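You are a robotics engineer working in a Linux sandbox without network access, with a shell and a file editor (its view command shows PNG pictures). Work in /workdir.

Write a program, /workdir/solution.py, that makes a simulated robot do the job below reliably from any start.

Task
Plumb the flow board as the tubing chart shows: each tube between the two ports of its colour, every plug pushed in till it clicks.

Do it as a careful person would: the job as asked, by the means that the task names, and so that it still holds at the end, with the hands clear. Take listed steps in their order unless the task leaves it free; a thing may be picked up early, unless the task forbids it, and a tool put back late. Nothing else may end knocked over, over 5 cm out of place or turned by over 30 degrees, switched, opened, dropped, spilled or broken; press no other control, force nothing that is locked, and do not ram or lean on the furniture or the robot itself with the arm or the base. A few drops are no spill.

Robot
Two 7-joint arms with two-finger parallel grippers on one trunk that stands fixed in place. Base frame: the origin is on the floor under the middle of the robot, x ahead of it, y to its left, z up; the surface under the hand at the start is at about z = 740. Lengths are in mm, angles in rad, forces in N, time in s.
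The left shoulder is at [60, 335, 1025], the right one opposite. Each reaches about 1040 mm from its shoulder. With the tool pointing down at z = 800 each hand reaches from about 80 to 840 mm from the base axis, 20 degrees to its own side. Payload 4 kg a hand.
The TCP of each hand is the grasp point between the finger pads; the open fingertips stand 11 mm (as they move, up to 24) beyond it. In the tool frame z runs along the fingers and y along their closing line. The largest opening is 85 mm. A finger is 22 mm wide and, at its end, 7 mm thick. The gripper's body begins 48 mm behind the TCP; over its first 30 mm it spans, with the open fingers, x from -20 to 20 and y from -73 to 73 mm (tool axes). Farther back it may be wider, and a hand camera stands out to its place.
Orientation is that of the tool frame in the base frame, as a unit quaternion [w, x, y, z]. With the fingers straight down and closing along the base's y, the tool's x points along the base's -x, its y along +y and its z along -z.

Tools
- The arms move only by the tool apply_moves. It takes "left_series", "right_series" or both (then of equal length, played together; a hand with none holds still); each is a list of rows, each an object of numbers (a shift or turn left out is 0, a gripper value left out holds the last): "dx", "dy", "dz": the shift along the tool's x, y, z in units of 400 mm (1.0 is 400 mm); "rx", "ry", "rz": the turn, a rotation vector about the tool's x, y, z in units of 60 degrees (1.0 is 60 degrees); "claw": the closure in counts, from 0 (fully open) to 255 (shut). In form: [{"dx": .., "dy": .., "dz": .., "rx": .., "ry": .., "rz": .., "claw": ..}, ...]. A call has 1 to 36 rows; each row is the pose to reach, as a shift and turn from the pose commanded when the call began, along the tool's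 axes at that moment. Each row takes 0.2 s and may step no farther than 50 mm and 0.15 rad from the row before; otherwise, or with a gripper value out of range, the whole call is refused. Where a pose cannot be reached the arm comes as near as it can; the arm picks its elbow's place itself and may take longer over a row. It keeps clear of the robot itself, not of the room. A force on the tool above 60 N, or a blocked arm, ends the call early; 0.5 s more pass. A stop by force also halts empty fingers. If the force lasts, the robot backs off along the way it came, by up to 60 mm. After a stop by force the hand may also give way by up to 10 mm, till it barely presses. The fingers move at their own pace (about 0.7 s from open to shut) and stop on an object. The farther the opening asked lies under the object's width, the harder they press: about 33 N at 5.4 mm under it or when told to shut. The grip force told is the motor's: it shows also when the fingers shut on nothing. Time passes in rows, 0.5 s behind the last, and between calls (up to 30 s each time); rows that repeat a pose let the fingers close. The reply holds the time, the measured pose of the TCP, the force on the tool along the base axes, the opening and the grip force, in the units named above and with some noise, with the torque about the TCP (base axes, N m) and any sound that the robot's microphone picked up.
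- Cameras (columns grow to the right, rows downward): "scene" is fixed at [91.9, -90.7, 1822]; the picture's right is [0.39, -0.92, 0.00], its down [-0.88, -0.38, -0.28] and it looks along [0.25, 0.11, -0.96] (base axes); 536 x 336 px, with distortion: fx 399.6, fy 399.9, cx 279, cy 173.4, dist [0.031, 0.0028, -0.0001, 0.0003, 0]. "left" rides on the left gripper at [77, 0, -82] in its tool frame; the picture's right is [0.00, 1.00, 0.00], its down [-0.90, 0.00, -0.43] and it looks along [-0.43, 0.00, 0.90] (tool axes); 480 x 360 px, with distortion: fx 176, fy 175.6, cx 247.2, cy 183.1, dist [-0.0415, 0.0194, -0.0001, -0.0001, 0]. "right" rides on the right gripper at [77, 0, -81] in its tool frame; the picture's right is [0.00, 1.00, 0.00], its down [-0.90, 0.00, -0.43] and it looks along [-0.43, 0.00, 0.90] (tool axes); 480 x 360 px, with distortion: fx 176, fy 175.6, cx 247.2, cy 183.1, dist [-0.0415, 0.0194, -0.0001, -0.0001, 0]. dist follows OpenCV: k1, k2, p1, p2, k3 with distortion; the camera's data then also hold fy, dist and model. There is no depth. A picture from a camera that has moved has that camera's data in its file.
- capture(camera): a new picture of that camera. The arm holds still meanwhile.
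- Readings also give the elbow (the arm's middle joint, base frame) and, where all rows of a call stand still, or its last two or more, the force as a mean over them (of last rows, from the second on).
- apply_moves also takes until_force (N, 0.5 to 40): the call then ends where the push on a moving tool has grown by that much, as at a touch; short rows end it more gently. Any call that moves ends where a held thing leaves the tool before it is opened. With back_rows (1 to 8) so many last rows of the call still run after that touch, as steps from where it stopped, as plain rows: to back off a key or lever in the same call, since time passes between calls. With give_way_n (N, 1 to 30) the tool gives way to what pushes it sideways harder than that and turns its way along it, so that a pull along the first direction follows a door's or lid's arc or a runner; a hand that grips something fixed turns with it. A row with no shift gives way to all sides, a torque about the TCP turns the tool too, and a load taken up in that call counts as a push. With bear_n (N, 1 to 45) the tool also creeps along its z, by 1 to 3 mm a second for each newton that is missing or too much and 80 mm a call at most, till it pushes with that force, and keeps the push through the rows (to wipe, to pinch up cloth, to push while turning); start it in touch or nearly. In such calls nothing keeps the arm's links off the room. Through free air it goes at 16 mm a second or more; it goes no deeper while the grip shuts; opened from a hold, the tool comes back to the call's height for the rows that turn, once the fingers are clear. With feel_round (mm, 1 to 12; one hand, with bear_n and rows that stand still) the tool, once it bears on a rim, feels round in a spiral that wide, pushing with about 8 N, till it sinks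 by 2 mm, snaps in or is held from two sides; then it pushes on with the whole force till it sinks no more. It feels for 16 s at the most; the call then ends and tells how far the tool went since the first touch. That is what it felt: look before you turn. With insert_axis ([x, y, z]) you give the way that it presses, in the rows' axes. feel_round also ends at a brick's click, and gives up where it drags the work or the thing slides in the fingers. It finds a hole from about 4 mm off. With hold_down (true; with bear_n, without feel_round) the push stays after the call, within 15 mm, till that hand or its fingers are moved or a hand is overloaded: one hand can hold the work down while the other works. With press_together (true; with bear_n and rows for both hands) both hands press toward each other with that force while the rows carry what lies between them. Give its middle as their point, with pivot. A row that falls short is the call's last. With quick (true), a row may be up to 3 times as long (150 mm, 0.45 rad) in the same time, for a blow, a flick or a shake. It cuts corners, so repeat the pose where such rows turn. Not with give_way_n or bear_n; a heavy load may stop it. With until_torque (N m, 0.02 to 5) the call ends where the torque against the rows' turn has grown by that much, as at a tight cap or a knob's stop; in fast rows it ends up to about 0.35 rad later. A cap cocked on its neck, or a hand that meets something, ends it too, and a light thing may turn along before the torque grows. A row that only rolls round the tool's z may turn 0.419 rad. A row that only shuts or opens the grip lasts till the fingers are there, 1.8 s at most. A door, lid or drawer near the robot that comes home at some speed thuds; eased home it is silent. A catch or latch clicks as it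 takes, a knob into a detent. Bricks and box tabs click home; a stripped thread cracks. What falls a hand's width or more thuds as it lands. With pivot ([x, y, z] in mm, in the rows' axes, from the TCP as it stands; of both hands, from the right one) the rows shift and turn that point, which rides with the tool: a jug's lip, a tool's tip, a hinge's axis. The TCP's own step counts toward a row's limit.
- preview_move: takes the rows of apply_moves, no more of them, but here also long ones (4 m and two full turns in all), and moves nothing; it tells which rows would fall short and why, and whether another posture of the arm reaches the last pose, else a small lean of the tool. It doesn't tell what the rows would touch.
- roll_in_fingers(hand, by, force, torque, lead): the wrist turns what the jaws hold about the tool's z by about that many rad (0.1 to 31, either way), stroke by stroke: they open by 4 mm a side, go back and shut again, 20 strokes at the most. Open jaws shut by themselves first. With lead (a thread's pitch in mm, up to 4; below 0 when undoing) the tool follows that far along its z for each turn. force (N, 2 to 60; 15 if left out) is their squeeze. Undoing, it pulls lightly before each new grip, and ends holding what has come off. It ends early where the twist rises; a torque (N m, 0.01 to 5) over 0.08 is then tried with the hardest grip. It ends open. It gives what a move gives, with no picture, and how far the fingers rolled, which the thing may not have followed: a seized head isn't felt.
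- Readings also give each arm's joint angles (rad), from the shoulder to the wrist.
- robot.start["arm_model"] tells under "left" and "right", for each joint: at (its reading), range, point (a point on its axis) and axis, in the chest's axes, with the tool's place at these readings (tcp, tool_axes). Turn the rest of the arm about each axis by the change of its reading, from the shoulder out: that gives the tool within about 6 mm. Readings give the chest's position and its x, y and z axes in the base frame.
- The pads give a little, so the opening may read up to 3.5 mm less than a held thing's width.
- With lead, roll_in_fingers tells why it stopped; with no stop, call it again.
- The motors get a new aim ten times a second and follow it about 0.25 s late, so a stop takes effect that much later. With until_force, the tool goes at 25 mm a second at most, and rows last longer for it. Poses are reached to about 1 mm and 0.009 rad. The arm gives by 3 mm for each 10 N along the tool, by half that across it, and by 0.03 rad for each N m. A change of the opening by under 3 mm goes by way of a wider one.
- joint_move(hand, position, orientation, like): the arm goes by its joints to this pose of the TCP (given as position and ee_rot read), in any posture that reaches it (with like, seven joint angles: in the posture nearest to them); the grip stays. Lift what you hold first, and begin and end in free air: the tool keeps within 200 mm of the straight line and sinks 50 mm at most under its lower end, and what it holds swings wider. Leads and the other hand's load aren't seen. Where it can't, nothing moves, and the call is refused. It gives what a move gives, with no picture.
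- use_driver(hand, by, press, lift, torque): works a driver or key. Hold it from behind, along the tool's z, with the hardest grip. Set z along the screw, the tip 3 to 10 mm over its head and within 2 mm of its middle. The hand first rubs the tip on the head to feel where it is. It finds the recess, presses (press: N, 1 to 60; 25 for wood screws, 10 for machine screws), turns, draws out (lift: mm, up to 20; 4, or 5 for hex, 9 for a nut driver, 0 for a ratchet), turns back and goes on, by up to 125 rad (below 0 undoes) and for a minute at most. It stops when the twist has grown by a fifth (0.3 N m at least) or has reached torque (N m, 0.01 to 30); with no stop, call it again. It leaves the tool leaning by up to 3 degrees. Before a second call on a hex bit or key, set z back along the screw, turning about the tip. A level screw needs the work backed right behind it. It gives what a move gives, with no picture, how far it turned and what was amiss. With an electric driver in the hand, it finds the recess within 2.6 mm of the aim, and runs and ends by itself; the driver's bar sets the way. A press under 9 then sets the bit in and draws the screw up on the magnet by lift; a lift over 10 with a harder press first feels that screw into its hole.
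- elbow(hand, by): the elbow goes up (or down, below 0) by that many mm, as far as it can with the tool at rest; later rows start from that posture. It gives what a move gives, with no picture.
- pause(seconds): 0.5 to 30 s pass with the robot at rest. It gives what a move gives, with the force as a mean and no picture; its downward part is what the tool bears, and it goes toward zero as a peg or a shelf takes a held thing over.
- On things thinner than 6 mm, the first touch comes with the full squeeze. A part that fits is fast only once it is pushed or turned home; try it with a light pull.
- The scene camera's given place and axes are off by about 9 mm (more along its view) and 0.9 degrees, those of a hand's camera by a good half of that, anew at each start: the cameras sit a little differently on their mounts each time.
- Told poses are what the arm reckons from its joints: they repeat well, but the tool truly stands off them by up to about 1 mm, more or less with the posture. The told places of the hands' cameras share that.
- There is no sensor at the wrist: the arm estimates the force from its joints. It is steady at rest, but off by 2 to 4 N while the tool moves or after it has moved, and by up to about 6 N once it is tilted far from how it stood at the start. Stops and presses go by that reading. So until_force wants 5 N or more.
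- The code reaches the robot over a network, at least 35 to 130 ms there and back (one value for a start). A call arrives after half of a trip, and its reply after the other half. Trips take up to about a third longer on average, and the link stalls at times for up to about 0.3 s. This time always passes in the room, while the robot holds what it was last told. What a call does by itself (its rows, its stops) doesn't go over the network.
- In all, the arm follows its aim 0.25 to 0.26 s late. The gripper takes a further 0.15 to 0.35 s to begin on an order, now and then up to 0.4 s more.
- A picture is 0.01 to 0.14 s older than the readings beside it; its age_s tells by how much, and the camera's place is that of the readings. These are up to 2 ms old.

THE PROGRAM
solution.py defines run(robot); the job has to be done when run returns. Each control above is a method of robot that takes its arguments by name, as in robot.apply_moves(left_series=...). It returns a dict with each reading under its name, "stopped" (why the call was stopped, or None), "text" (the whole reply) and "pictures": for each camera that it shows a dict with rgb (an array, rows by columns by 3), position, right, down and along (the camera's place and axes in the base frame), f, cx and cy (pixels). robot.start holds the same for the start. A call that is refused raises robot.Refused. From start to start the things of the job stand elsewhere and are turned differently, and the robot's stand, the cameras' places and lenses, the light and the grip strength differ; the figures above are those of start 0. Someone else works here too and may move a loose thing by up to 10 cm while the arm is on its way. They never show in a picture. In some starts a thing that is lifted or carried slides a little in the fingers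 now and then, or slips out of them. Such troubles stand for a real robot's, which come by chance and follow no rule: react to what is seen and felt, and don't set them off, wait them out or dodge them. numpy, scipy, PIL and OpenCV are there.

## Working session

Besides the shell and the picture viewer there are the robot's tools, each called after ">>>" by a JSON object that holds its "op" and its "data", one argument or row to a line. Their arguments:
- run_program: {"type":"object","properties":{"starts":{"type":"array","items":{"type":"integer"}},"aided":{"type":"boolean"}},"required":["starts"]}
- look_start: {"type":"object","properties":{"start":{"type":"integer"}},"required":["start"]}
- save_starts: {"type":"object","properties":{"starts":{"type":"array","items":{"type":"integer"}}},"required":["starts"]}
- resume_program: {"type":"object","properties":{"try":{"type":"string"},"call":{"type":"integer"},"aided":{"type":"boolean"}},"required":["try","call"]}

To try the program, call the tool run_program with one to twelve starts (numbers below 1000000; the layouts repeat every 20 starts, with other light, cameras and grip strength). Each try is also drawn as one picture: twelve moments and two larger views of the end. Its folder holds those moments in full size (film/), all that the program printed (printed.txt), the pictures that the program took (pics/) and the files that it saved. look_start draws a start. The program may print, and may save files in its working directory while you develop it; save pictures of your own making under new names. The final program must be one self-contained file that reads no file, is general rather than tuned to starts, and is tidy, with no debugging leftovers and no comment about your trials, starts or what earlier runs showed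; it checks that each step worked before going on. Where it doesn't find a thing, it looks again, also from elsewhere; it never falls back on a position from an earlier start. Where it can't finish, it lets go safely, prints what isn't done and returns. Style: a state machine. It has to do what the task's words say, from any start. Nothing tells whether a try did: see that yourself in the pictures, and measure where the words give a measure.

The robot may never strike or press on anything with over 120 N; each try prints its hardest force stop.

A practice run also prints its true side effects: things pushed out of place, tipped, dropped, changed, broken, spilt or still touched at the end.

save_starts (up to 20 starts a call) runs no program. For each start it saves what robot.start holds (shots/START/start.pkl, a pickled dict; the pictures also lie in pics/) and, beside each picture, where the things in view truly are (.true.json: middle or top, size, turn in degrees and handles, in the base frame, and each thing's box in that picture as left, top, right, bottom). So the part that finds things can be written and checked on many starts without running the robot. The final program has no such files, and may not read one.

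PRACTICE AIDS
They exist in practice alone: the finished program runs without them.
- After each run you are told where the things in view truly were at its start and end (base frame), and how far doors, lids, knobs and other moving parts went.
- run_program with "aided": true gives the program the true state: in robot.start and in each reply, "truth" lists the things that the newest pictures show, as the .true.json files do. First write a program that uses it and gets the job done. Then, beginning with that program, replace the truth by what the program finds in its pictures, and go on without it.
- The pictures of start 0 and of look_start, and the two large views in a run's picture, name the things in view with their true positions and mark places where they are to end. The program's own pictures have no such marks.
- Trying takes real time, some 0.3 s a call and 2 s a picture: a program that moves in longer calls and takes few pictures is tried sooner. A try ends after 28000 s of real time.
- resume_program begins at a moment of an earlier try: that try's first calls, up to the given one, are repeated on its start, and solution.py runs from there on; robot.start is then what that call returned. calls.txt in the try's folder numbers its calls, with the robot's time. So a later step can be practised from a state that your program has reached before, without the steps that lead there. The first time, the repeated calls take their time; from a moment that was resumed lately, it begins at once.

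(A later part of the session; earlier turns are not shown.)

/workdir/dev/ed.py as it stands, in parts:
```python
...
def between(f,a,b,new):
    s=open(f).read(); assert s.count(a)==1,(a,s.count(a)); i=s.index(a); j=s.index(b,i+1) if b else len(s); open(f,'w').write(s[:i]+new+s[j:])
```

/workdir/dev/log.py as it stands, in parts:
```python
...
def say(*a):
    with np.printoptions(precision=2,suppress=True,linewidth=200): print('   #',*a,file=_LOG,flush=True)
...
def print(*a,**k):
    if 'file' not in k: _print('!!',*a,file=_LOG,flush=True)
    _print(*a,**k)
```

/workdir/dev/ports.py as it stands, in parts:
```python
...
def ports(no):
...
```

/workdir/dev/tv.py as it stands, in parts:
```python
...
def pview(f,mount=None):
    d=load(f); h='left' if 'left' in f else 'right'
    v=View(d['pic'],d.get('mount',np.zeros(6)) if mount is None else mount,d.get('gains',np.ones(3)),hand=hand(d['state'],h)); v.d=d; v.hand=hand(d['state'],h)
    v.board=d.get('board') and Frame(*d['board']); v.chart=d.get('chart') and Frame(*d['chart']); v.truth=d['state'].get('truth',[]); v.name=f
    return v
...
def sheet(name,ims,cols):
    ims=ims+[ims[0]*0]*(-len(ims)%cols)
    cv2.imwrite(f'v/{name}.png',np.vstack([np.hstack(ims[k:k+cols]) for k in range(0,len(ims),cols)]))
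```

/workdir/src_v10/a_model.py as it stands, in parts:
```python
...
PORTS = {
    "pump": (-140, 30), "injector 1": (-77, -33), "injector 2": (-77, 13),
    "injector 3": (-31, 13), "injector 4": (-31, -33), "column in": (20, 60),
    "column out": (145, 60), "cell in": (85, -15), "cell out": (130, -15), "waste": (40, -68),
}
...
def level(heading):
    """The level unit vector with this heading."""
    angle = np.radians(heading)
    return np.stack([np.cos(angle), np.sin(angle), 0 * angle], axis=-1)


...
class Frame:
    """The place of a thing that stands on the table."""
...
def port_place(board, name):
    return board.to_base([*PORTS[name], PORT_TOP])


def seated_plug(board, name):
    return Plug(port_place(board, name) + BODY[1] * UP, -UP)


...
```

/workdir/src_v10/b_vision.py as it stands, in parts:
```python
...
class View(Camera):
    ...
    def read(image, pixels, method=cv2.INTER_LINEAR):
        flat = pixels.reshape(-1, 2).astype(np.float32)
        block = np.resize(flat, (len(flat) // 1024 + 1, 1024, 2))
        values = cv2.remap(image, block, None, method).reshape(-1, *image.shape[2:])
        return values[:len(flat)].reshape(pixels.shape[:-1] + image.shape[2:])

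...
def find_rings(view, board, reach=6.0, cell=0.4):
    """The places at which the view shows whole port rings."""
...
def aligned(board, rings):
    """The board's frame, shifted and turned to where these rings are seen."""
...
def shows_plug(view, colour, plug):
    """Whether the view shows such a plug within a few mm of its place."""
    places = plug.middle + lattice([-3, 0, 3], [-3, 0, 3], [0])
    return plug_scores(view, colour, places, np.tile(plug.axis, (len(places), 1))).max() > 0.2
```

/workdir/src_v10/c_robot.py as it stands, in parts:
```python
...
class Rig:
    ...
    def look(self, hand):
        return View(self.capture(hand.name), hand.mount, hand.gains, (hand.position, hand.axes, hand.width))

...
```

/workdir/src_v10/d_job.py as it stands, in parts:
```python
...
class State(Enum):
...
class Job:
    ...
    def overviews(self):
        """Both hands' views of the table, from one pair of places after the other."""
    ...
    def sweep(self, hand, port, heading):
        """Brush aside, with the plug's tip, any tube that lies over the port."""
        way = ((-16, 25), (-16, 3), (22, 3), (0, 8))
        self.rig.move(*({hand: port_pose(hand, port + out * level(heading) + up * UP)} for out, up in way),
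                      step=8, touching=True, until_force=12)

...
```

View /workdir/v/a.png

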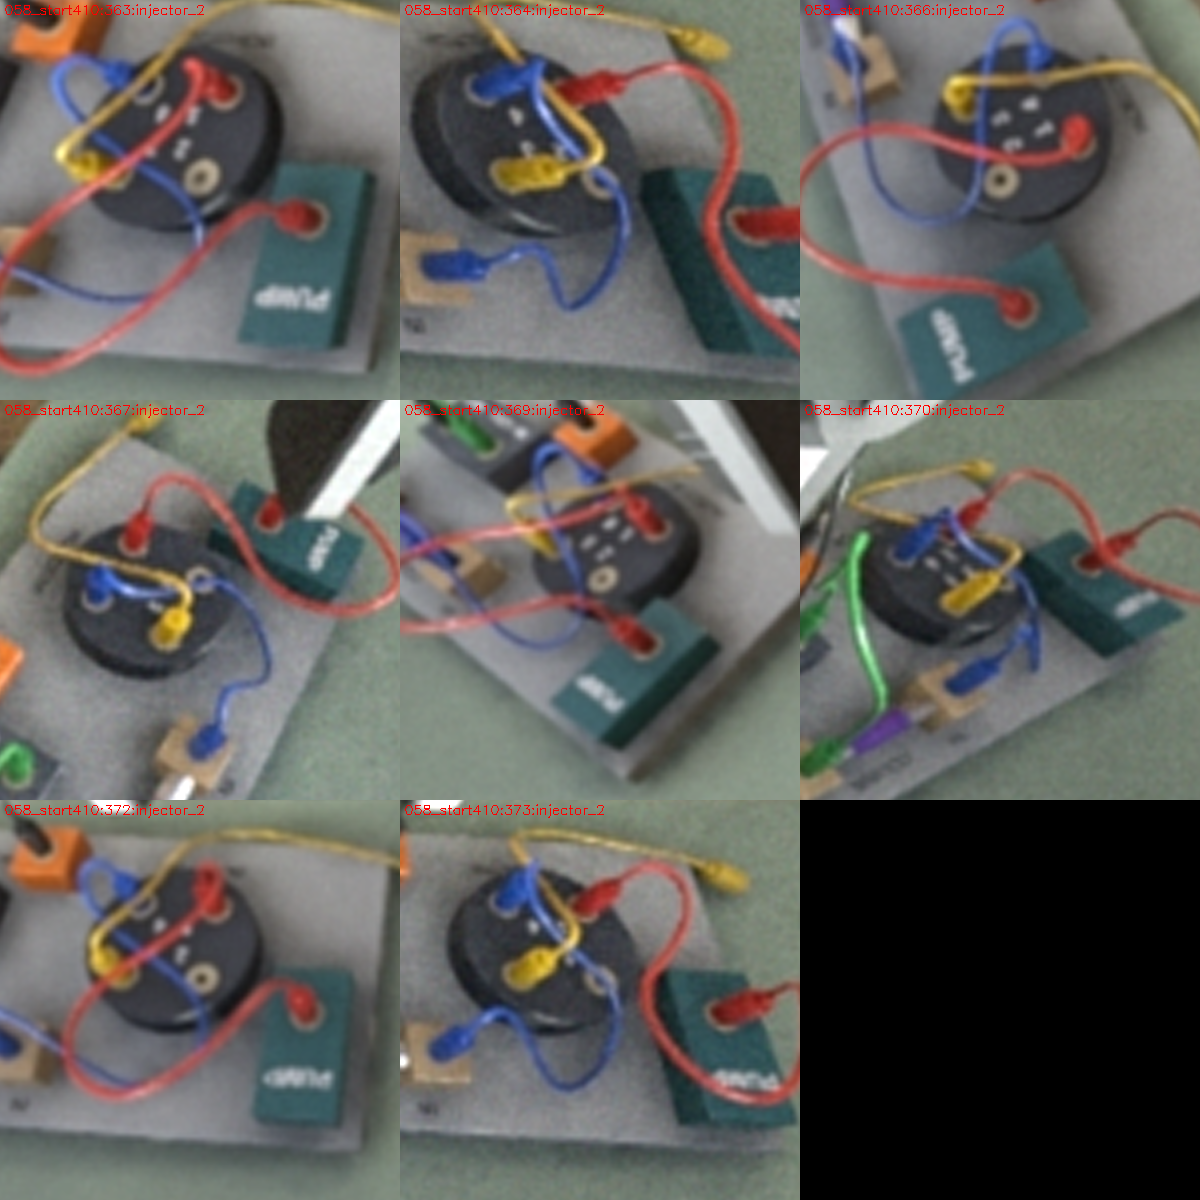

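```bash
cd /workdir && grep "== SEEK_BOARD" runs/04[0-9]*/log.txt runs/058*/log.txt | cut -c1-100; sed -n 526,537p runs/058_start410/log.txt | cut -c1-240; python dev/zoom.py 058_start410:328:injector_1 058_start410:415:injector_2; cat dev/tv.py; grep -n "def plug_scores" -A32 src/b_vision.py
```

```text
runs/044_start143/log.txt:== SEEK_BOARD red after call 293
runs/045_start146/log.txt:== SEEK_BOARD red after call 300
runs/046_start141/log.txt:== SEEK_BOARD red after call 301
runs/047_start115/log.txt:== SEEK_BOARD red after call 298
runs/058_start405/log.txt:== SEEK_BOARD red after call 321
runs/058_start410/log.txt:== SEEK_BOARD red after call 328
runs/058_start410/log.txt:== SEEK_BOARD yellow after call 415
== PLUG_IN red after call 325
326 t585.1 r756 moves | L [419.3, 160.9, 1016.9] h73 r0 l41 F[-2, 2, 1] w14.1 g36 q[0.3, 0.4, 0.4, 1.8, -0.8, 1.5, -0.8] | R [423.5, 14.9, 1031.3] h-74 r-0 l36 F[2, 0, 1] w13.7 g36 q[0.7, 0.4, 0.5, 1.6, -0.9, 1.3, -1.2]  
327 t589.3 r767 moves | L [418.0, 209.5, 898.6] h70 r-0 l40 F[-1, 2, 3] w14.1 g36 q[0.1, 0.6, 0.4, 1.9, -0.8, 1.3, -0.5] | R [420.9, 43.4, 848.0] h-70 r-0 l42 F[1, 0, 2] w13.7 g36 q[0.6, 0.8, 0.4, 1.8, -1.2, 1.1, -0.7]  
328 t589.3 r767 capture c328_right
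   # rings {}
== SEEK_BOARD red after call 328
329 t594.6 r782 moves | L [431.9, 117.5, 1052.2] h59 r-0 l18 F[-2, 2, 0] w14.1 g36 q[0.6, 0.3, 0.4, 1.5, -0.4, 1.5, -1.1] | R [434.2, -56.6, 1030.0] h-58 r-0 l18 F[2, 0, 0] w13.7 g36 q[0.8, 0.4, 0.5, 1.5, -0.5, 1.4, -1.2]  ['heard: pop']
330 t597.2 r787 moves | L [444.1, 46.6, 1068.5] h50 r0 l0 F[-1, 1, 1] w14.1 g36 q[0.9, 0.4, 0.4, 1.3, -0.2, 1.5, -1.4] | R [443.7, -132.9, 1069.7] h-50 r-0 l0 F[-1, -1, 1] w13.7 g36 q[0.9, 0.3, 0.6, 1.4, -0.2, 1.4, -1.2]  
331 t597.2 r787 capture c331_left
332 t597.2 r788 capture c332_right
   # follow [442.93 -43.02 740.  ] -93.48843342812003 0.6531319938894101 0.9969454714971507 0.9931007631425078
== PLUG_IN red after call 332
import pickle,json,sys,time
exec(open('src/a_model.py').read()+open('src/b_vision.py').read())
np.set_printoptions(precision=2,suppress=True,linewidth=170)
def hand(st,h):
    q=st[h+'_ee_rot']; return np.array(st[h+'_position']),Rotation.from_quat(q[1:]+q[:1]).as_matrix(),st[h+'_width']
def truth(s):
    th={}
    for c in ('scene','left','right'):
        for t in json.load(open(f'shots/{s}/pics/000_{c}.true.json'))['things']: th[(t['name'],tuple(t['centre']))]=t
    return list(th.values())
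def load(f):
    d=pickle.load(open(f,'rb'))
    if 'png' in d: d['pic']['rgb']=cv2.imdecode(d['png'],1)[...,::-1].copy()
    return d
def pview(f,mount=None):
    d=load(f); h='left' if 'left' in f else 'right'
    v=View(d['pic'],d.get('mount',np.zeros(6)) if mount is None else mount,d.get('gains',np.ones(3)),hand=hand(d['state'],h)); v.d=d; v.hand=hand(d['state'],h)
    v.board=d.get('board') and Frame(*d['board']); v.chart=d.get('chart') and Frame(*d['chart']); v.truth=d['state'].get('truth',[]); v.name=f
    return v
def tplugs(v,col): return [np.array(t['centre']) for t in v.truth if t['name']==col+' tube plug']
import glob
def say(*a): pass
def crop(v,plugs,sc=7,r=42,flip=True):
    c=v.project(plugs[0].middle); M=np.array([[sc,0,(r*0.6-c[0])*sc],[0,sc,(r-c[1])*sc]])
    im=cv2.warpAffine(np.clip(v.rgb*170/np.percentile(v.rgb,80),0,255).astype(np.uint8)[...,::-1].copy(),M,(int(1.2*r*sc),2*r*sc),flags=cv2.INTER_CUBIC)
    for p,col in zip(plugs,((0,255,0),(255,0,255),(255,255,0))):
        for q in v.project(outline_points(v,p.middle[None],p.axis[None],edge_marks()[0])[0]): cv2.circle(im,tuple(np.rint(M@[*q,1]).astype(int).tolist()),2,col,-1)
    return im[::-1,::-1] if flip else im
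def sheet(name,ims,cols):
    ims=ims+[ims[0]*0]*(-len(ims)%cols)
    cv2.imwrite(f'v/{name}.png',np.vstack([np.hstack(ims[k:k+cols]) for k in range(0,len(ims),cols)]))
265:def plug_scores(view, colour, middles, axes):
266-    """How well plugs at these places explain the view: 1 at best, near 0 for nothing there."""
267-    marks = np.vstack(list(PLUG_ZONES.values()))
268-    seen = view.shows(colour, outline_points(view, middles, axes, marks))
269-    ends = np.cumsum([len(zone) for zone in PLUG_ZONES.values()])[:-1]
270-    body, left, right, front, back, neck, tip = (z.mean(axis=1) for z in np.split(seen, ends, axis=1))
271-    around = np.array([z[:, 0] + 0.4 * (1 - z[:, 2]) for z in (left, right, front, back)])
272-    ground = 0.6 * around.mean(axis=0) + 0.4 * around.max(axis=0)
273-    right_way = neck[:, 0] - tip[:, 0]
274-    ends_match = 0.15 * (np.minimum(right_way, 5 * right_way + 0.5) + tip[:, 1] * (1 - tip[:, 0]) * body[:, 0])
275-    return 0.7 * (body[:, 0] - ground) + ends_match
276-
277-
278-def edge_marks():
279-    """Marks on a plug's outline, and the same marks 1 mm farther out."""
280-    sides = [(s, BODY[2]) for s in np.arange(-12.0, 9, 2)] + [(s, TIP[2]) for s in (14, 15.5, 17, 18)]
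281-    sides += [(s, NECK[2]) for s in (-18.5, -17)] + [(s, TUBE_RADIUS) for s in (-23, -25)]
282-    marks = [((s, sign * r, 0, 0), (0, sign, 0, 0)) for s, r in sides for sign in (-1, 1)]
283-    for s, radius, offsets in ((BODY[0], BODY[2], (5.2,)), (BODY[1], BODY[2], (4, 5.2)),
284-                               (TIP[1], TIP[2] - 0.5, (0.6,))):
285-        for offset, sign in itertools.product(offsets, (-1, 1)):
286-            bulge = np.sign(s) * np.sqrt(radius ** 2 - offset ** 2)
287-            marks.append(((s, sign * offset, bulge, 0), (0, 0, 0, np.sign(s))))
288-    inner, outward = np.array(marks).transpose(1, 0, 2)
289-    return inner, inner + outward
290-
291-
292-def find_edges(view, plug, reach):
293-    """Pixels on the edges next to a plug's outline, their normals and their weights."""
294-    inner, outer = (view.project(outline_points(view, plug.middle[None], plug.axis[None], marks)[0])
295-                    for marks in edge_marks())
296-    normals = unit(outer - inner)
297-    steps = np.arange(-4, 4.01, 0.125)
```

```bash
cd /workdir && cat > dev/seek.py <<'E'
exec(open('dev/tv.py').read())
import re
ROUTES={'red':('pump','injector 1'),'yellow':('injector 2','injector 3'),'blue':('injector 4','column in'),'green':('cell in','column out'),'black':('waste','cell out')}
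col={n:c for c,ns in ROUTES.items() for n in ns}
ims=[]
for f in sorted(glob.glob('runs/0[3-9]*/log.txt')):
    L=open(f).read().split('\n')
    for i,l in enumerate(L):
        if l.strip()=='# rings {}':
            c=L[i-1].split()[-1]; v=pview(f.replace('log.txt',c+'.pkl'))
            print(f,c,v.d['colour'],[n for n in PORTS if shows_plug(v,col[n],seated_plug(v.board,n))], list(find_rings(v,v.board,reach=20)))
            im=v.d['pic']['rgb'][::-1,::-1,::-1].copy(); cv2.putText(im,f[5:17]+c,(4,14),0,0.5,(0,0,255)); ims.append(im)
sheet('a',ims[-6:],3)
E
python dev/seek.py; grep -n "def find_rings" -A36 src/b_vision.py
```

```text
runs/031_start71/log.txt c135_left green ['column out', 'cell out', 'waste'] []
runs/031_start71/log.txt c139_left green ['column out'] ['cell in']
runs/031_start71/log.txt c160_left green [] ['cell in']
runs/031_start71/log.txt c164_left green ['column out'] ['cell in']
runs/032_start71/log.txt c135_left green ['column out', 'cell out', 'waste'] []
runs/032_start71/log.txt c139_left green ['column out', 'cell out', 'waste'] []
runs/035_start136/log.txt c215_left green ['column out', 'waste'] []
runs/035_start136/log.txt c220_left green ['column out', 'cell out', 'waste'] []
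runs/044_start143/log.txt c293_right red ['injector 3', 'injector 4'] []
runs/044_start143/log.txt c300_right red ['injector 3', 'injector 4'] []
runs/045_start146/log.txt c300_right red ['injector 3', 'injector 4'] ['pump', 'injector 1']
runs/045_start146/log.txt c307_right red ['injector 3', 'injector 4'] ['pump', 'injector 1']
runs/046_start141/log.txt c301_right red ['injector 2', 'injector 3', 'injector 4'] ['injector 1']
runs/046_start141/log.txt c308_right red ['injector 2', 'injector 3', 'injector 4'] ['injector 1']
runs/047_start115/log.txt c298_right red ['injector 2', 'injector 3', 'injector 4'] ['pump', 'injector 1']
runs/047_start115/log.txt c305_right red ['injector 2', 'injector 3', 'injector 4'] ['pump', 'injector 1']
runs/058_start405/log.txt c321_right red ['injector 2', 'injector 3', 'injector 4'] []
runs/058_start405/log.txt c328_right red ['injector 2', 'injector 3', 'injector 4'] []
runs/058_start410/log.txt c328_right red ['injector 2', 'injector 3', 'injector 4'] []
runs/058_start410/log.txt c415_left yellow ['pump', 'injector 1', 'injector 4', 'column in'] []
runs/058_start410/log.txt c419_left yellow ['pump', 'injector 1', 'injector 4', 'column in'] []
157:def find_rings(view, board, reach=6.0, cell=0.4):
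158-    """The places at which the view shows whole port rings."""
159-    steps = cell * np.arange(-round((11.6 + reach) / cell), round((11.6 + reach) / cell) + 1)
160-    patch = lattice(steps, steps, [0.0]).reshape(len(steps), len(steps), 3)
161-    rim = round(reach / cell)
162-    radius = np.linalg.norm(patch, axis=2)[rim:-rim, rim:-rim]
163-    ring = ((radius < RING_RADIUS) - 0.6 * (radius < HOLE_RADIUS)).astype(np.float32)
164-    ring = cv2.GaussianBlur(ring, (0, 0), 2)
165-    found = {}
166-    for name in RINGED_PORTS:
167-        middle = port_place(board, name)
168-        if view.sample(view.free, middle + patch[rim:-rim, rim:-rim]).min() < 1:
169-            continue
170-        grey = view.sample(view.rgb, middle + patch).mean(axis=2)
171-        scores = cv2.matchTemplate(grey, ring, cv2.TM_CCOEFF_NORMED)
172-        best = peak(scores)
173-        if best is not None and scores.max() > 0.8:
174-            found[name] = middle + np.append((best - rim) * cell, 0)
175-    return found
176-
177-
178-def aligned(board, rings):
179-    """The board's frame, shifted and turned to where these rings are seen."""
180-    def frame(x):
181-        return Frame(*(board.origin + (x[0], x[1], 0)), board.yaw + x[2])
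182-
183-    def misses(x):
184-        return np.append([port_place(frame(x), name) - place for name, place in rings.items()], 0.3 * x[2])
185-
186-    return frame(least_squares(misses, np.zeros(3)).x)
187-
188-
189-def calibrate(sightings, board):
190-    """Fit the board's frame and a camera's mount to (view, rings) pairs; also the error in px."""
191-    def misses(x):
192-        frame, parts = Frame(*x[:4]), []
193-        for (view, rings), wobble in zip(sightings, x[10:].reshape(-1, 6)):
```

View /workdir/v/a.png

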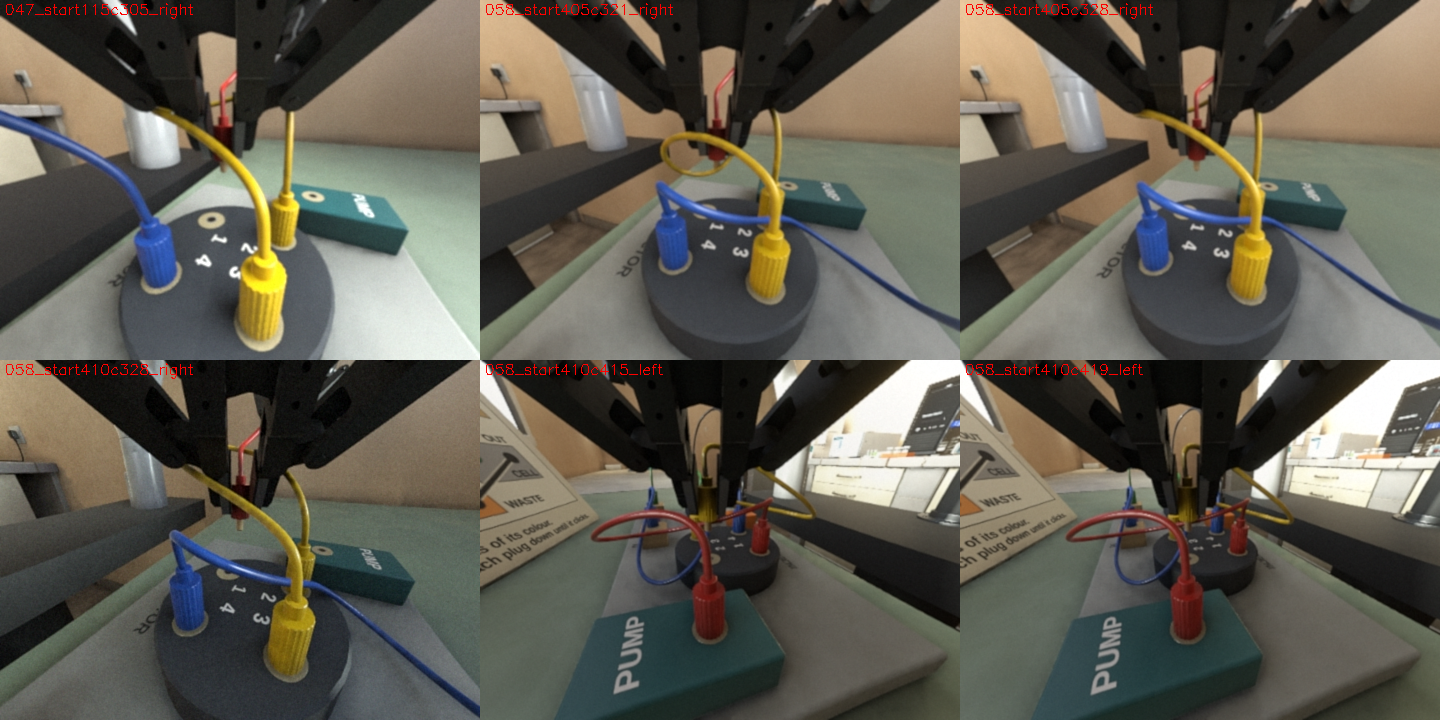

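```bash
cd /workdir && cat > dev/seek2.py <<'E'
exec(open('dev/tv.py').read())
ROUTES={'red':('pump','injector 1'),'yellow':('injector 2','injector 3'),'blue':('injector 4','column in'),'green':('cell in','column out'),'black':('waste','cell out')}
col={n:c for c,ns in ROUTES.items() for n in ns}
order=['black','green','blue','yellow','red']
res={d:[] for d in (0,5,8,12,20,40)}
for f in sorted(glob.glob('runs/058*/log.txt')):
    L=open(f).read().split('\n')
    for i,l in enumerate(L):
        if l.strip().startswith('# rings'):
            c=L[i-1].split()[-1]; v=pview(f.replace('log.txt',c+'.pkl'))
            seated=[n for n in PORTS if order.index(col[n])<order.index(v.d['colour'])]
            if not seated: continue
            for d in res:
                for a in (range(0,360,45) if d else [0]):
                    b=Frame(*(v.board.origin+d*level(a)),v.board.yaw)
                    res[d].append(sum(shows_plug(v,col[n],seated_plug(b,n)) for n in seated))
for d,r in res.items(): print(d,np.bincount(r), np.mean(np.array(r)>=2).round(2))
E
python dev/seek2.py
```

```text
0 [ 0 12 60 28  1  1  1] 0.88
5 [  1 121 482 198   6  10   6] 0.85
8 [117 303 320  69   7   5   3] 0.49
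12 [419 274 100  25   4   0   2] 0.16
20 [569 203  34  14   3   1] 0.06
40 [712  97  15] 0.02
```

```bash
cd /workdir && cat > /tmp/e.py <<'E'
exec(open('dev/ed.py').read())
between(D,'    def sight_ports(self, hand, port):','    def sweep(','''    def plugs_in_view(self, hand, view):
        """The ports in which a view shows the plug that was seated there."""
        return {name for colour, names in self.routes.items() for name in self.seated.intersection(names)
                if shows_plug(view, colour, seated_plug(hand.board, name))}

    def sight_ports(self, hand, port):
        """Whether the hand sees a free port or seated plugs; its frame of the board follows the free ports."""
        view = self.rig.look(hand)
        rings = {name: place for name, place in find_rings(view, hand.board, reach=20).items()
                 if name not in self.seated and np.linalg.norm(place - port) < 115}
        say("rings", {name: place - port_place(hand.board, name) for name, place in rings.items()})
        if rings and min(np.linalg.norm(place - port_place(hand.board, name)) for name, place in rings.items()) > 1.8:
            hand.board = aligned(hand.board, rings)
        return bool(rings) or len(self.plugs_in_view(hand, view)) >= 2

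''')
between(D,'        unseen = {name: colour for colour, names in self.routes.items()','        return State.CHOOSE_TUBE\n\n    # -- when','''        unseen = set(self.seated)
        for views in self.overviews():
            for hand, view in views.items():
                unseen -= self.plugs_in_view(hand, view)
            if not unseen:
                return State.PRESS_AGAIN if self.popped else State.CHOOSE_TUBE if self.waiting else State.FINISH
        print(f"check: no plug is to be seen in {', '.join(sorted(unseen))}")
        self.seated -= unseen
        self.setbacks.update({colour: 3 for colour, names in self.routes.items() if unseen.intersection(names)})
''')
E
python /tmp/e.py; grep -n "def check(self" -A16 src/d_job.py; python mk.py dev "False"
```

```text
539:    def check(self):
540-        """See that every plug still stands in its port."""
541-        unseen = set(self.seated)
542-        for views in self.overviews():
543-            for hand, view in views.items():
544-                unseen -= self.plugs_in_view(hand, view)
545-            if not unseen:
546-                return State.PRESS_AGAIN if self.popped else State.CHOOSE_TUBE if self.waiting else State.FINISH
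547-        print(f"check: no plug is to be seen in {', '.join(sorted(unseen))}")
548-        self.seated -= unseen
549-        self.setbacks.update({colour: 3 for colour, names in self.routes.items() if unseen.intersection(names)})
550-        return State.CHOOSE_TUBE
551-
552-    # -- when something has gone wrong
553-
554-    def recover(self):
555-        """Get the empty hands clear, and start afresh where a step keeps failing."""
```

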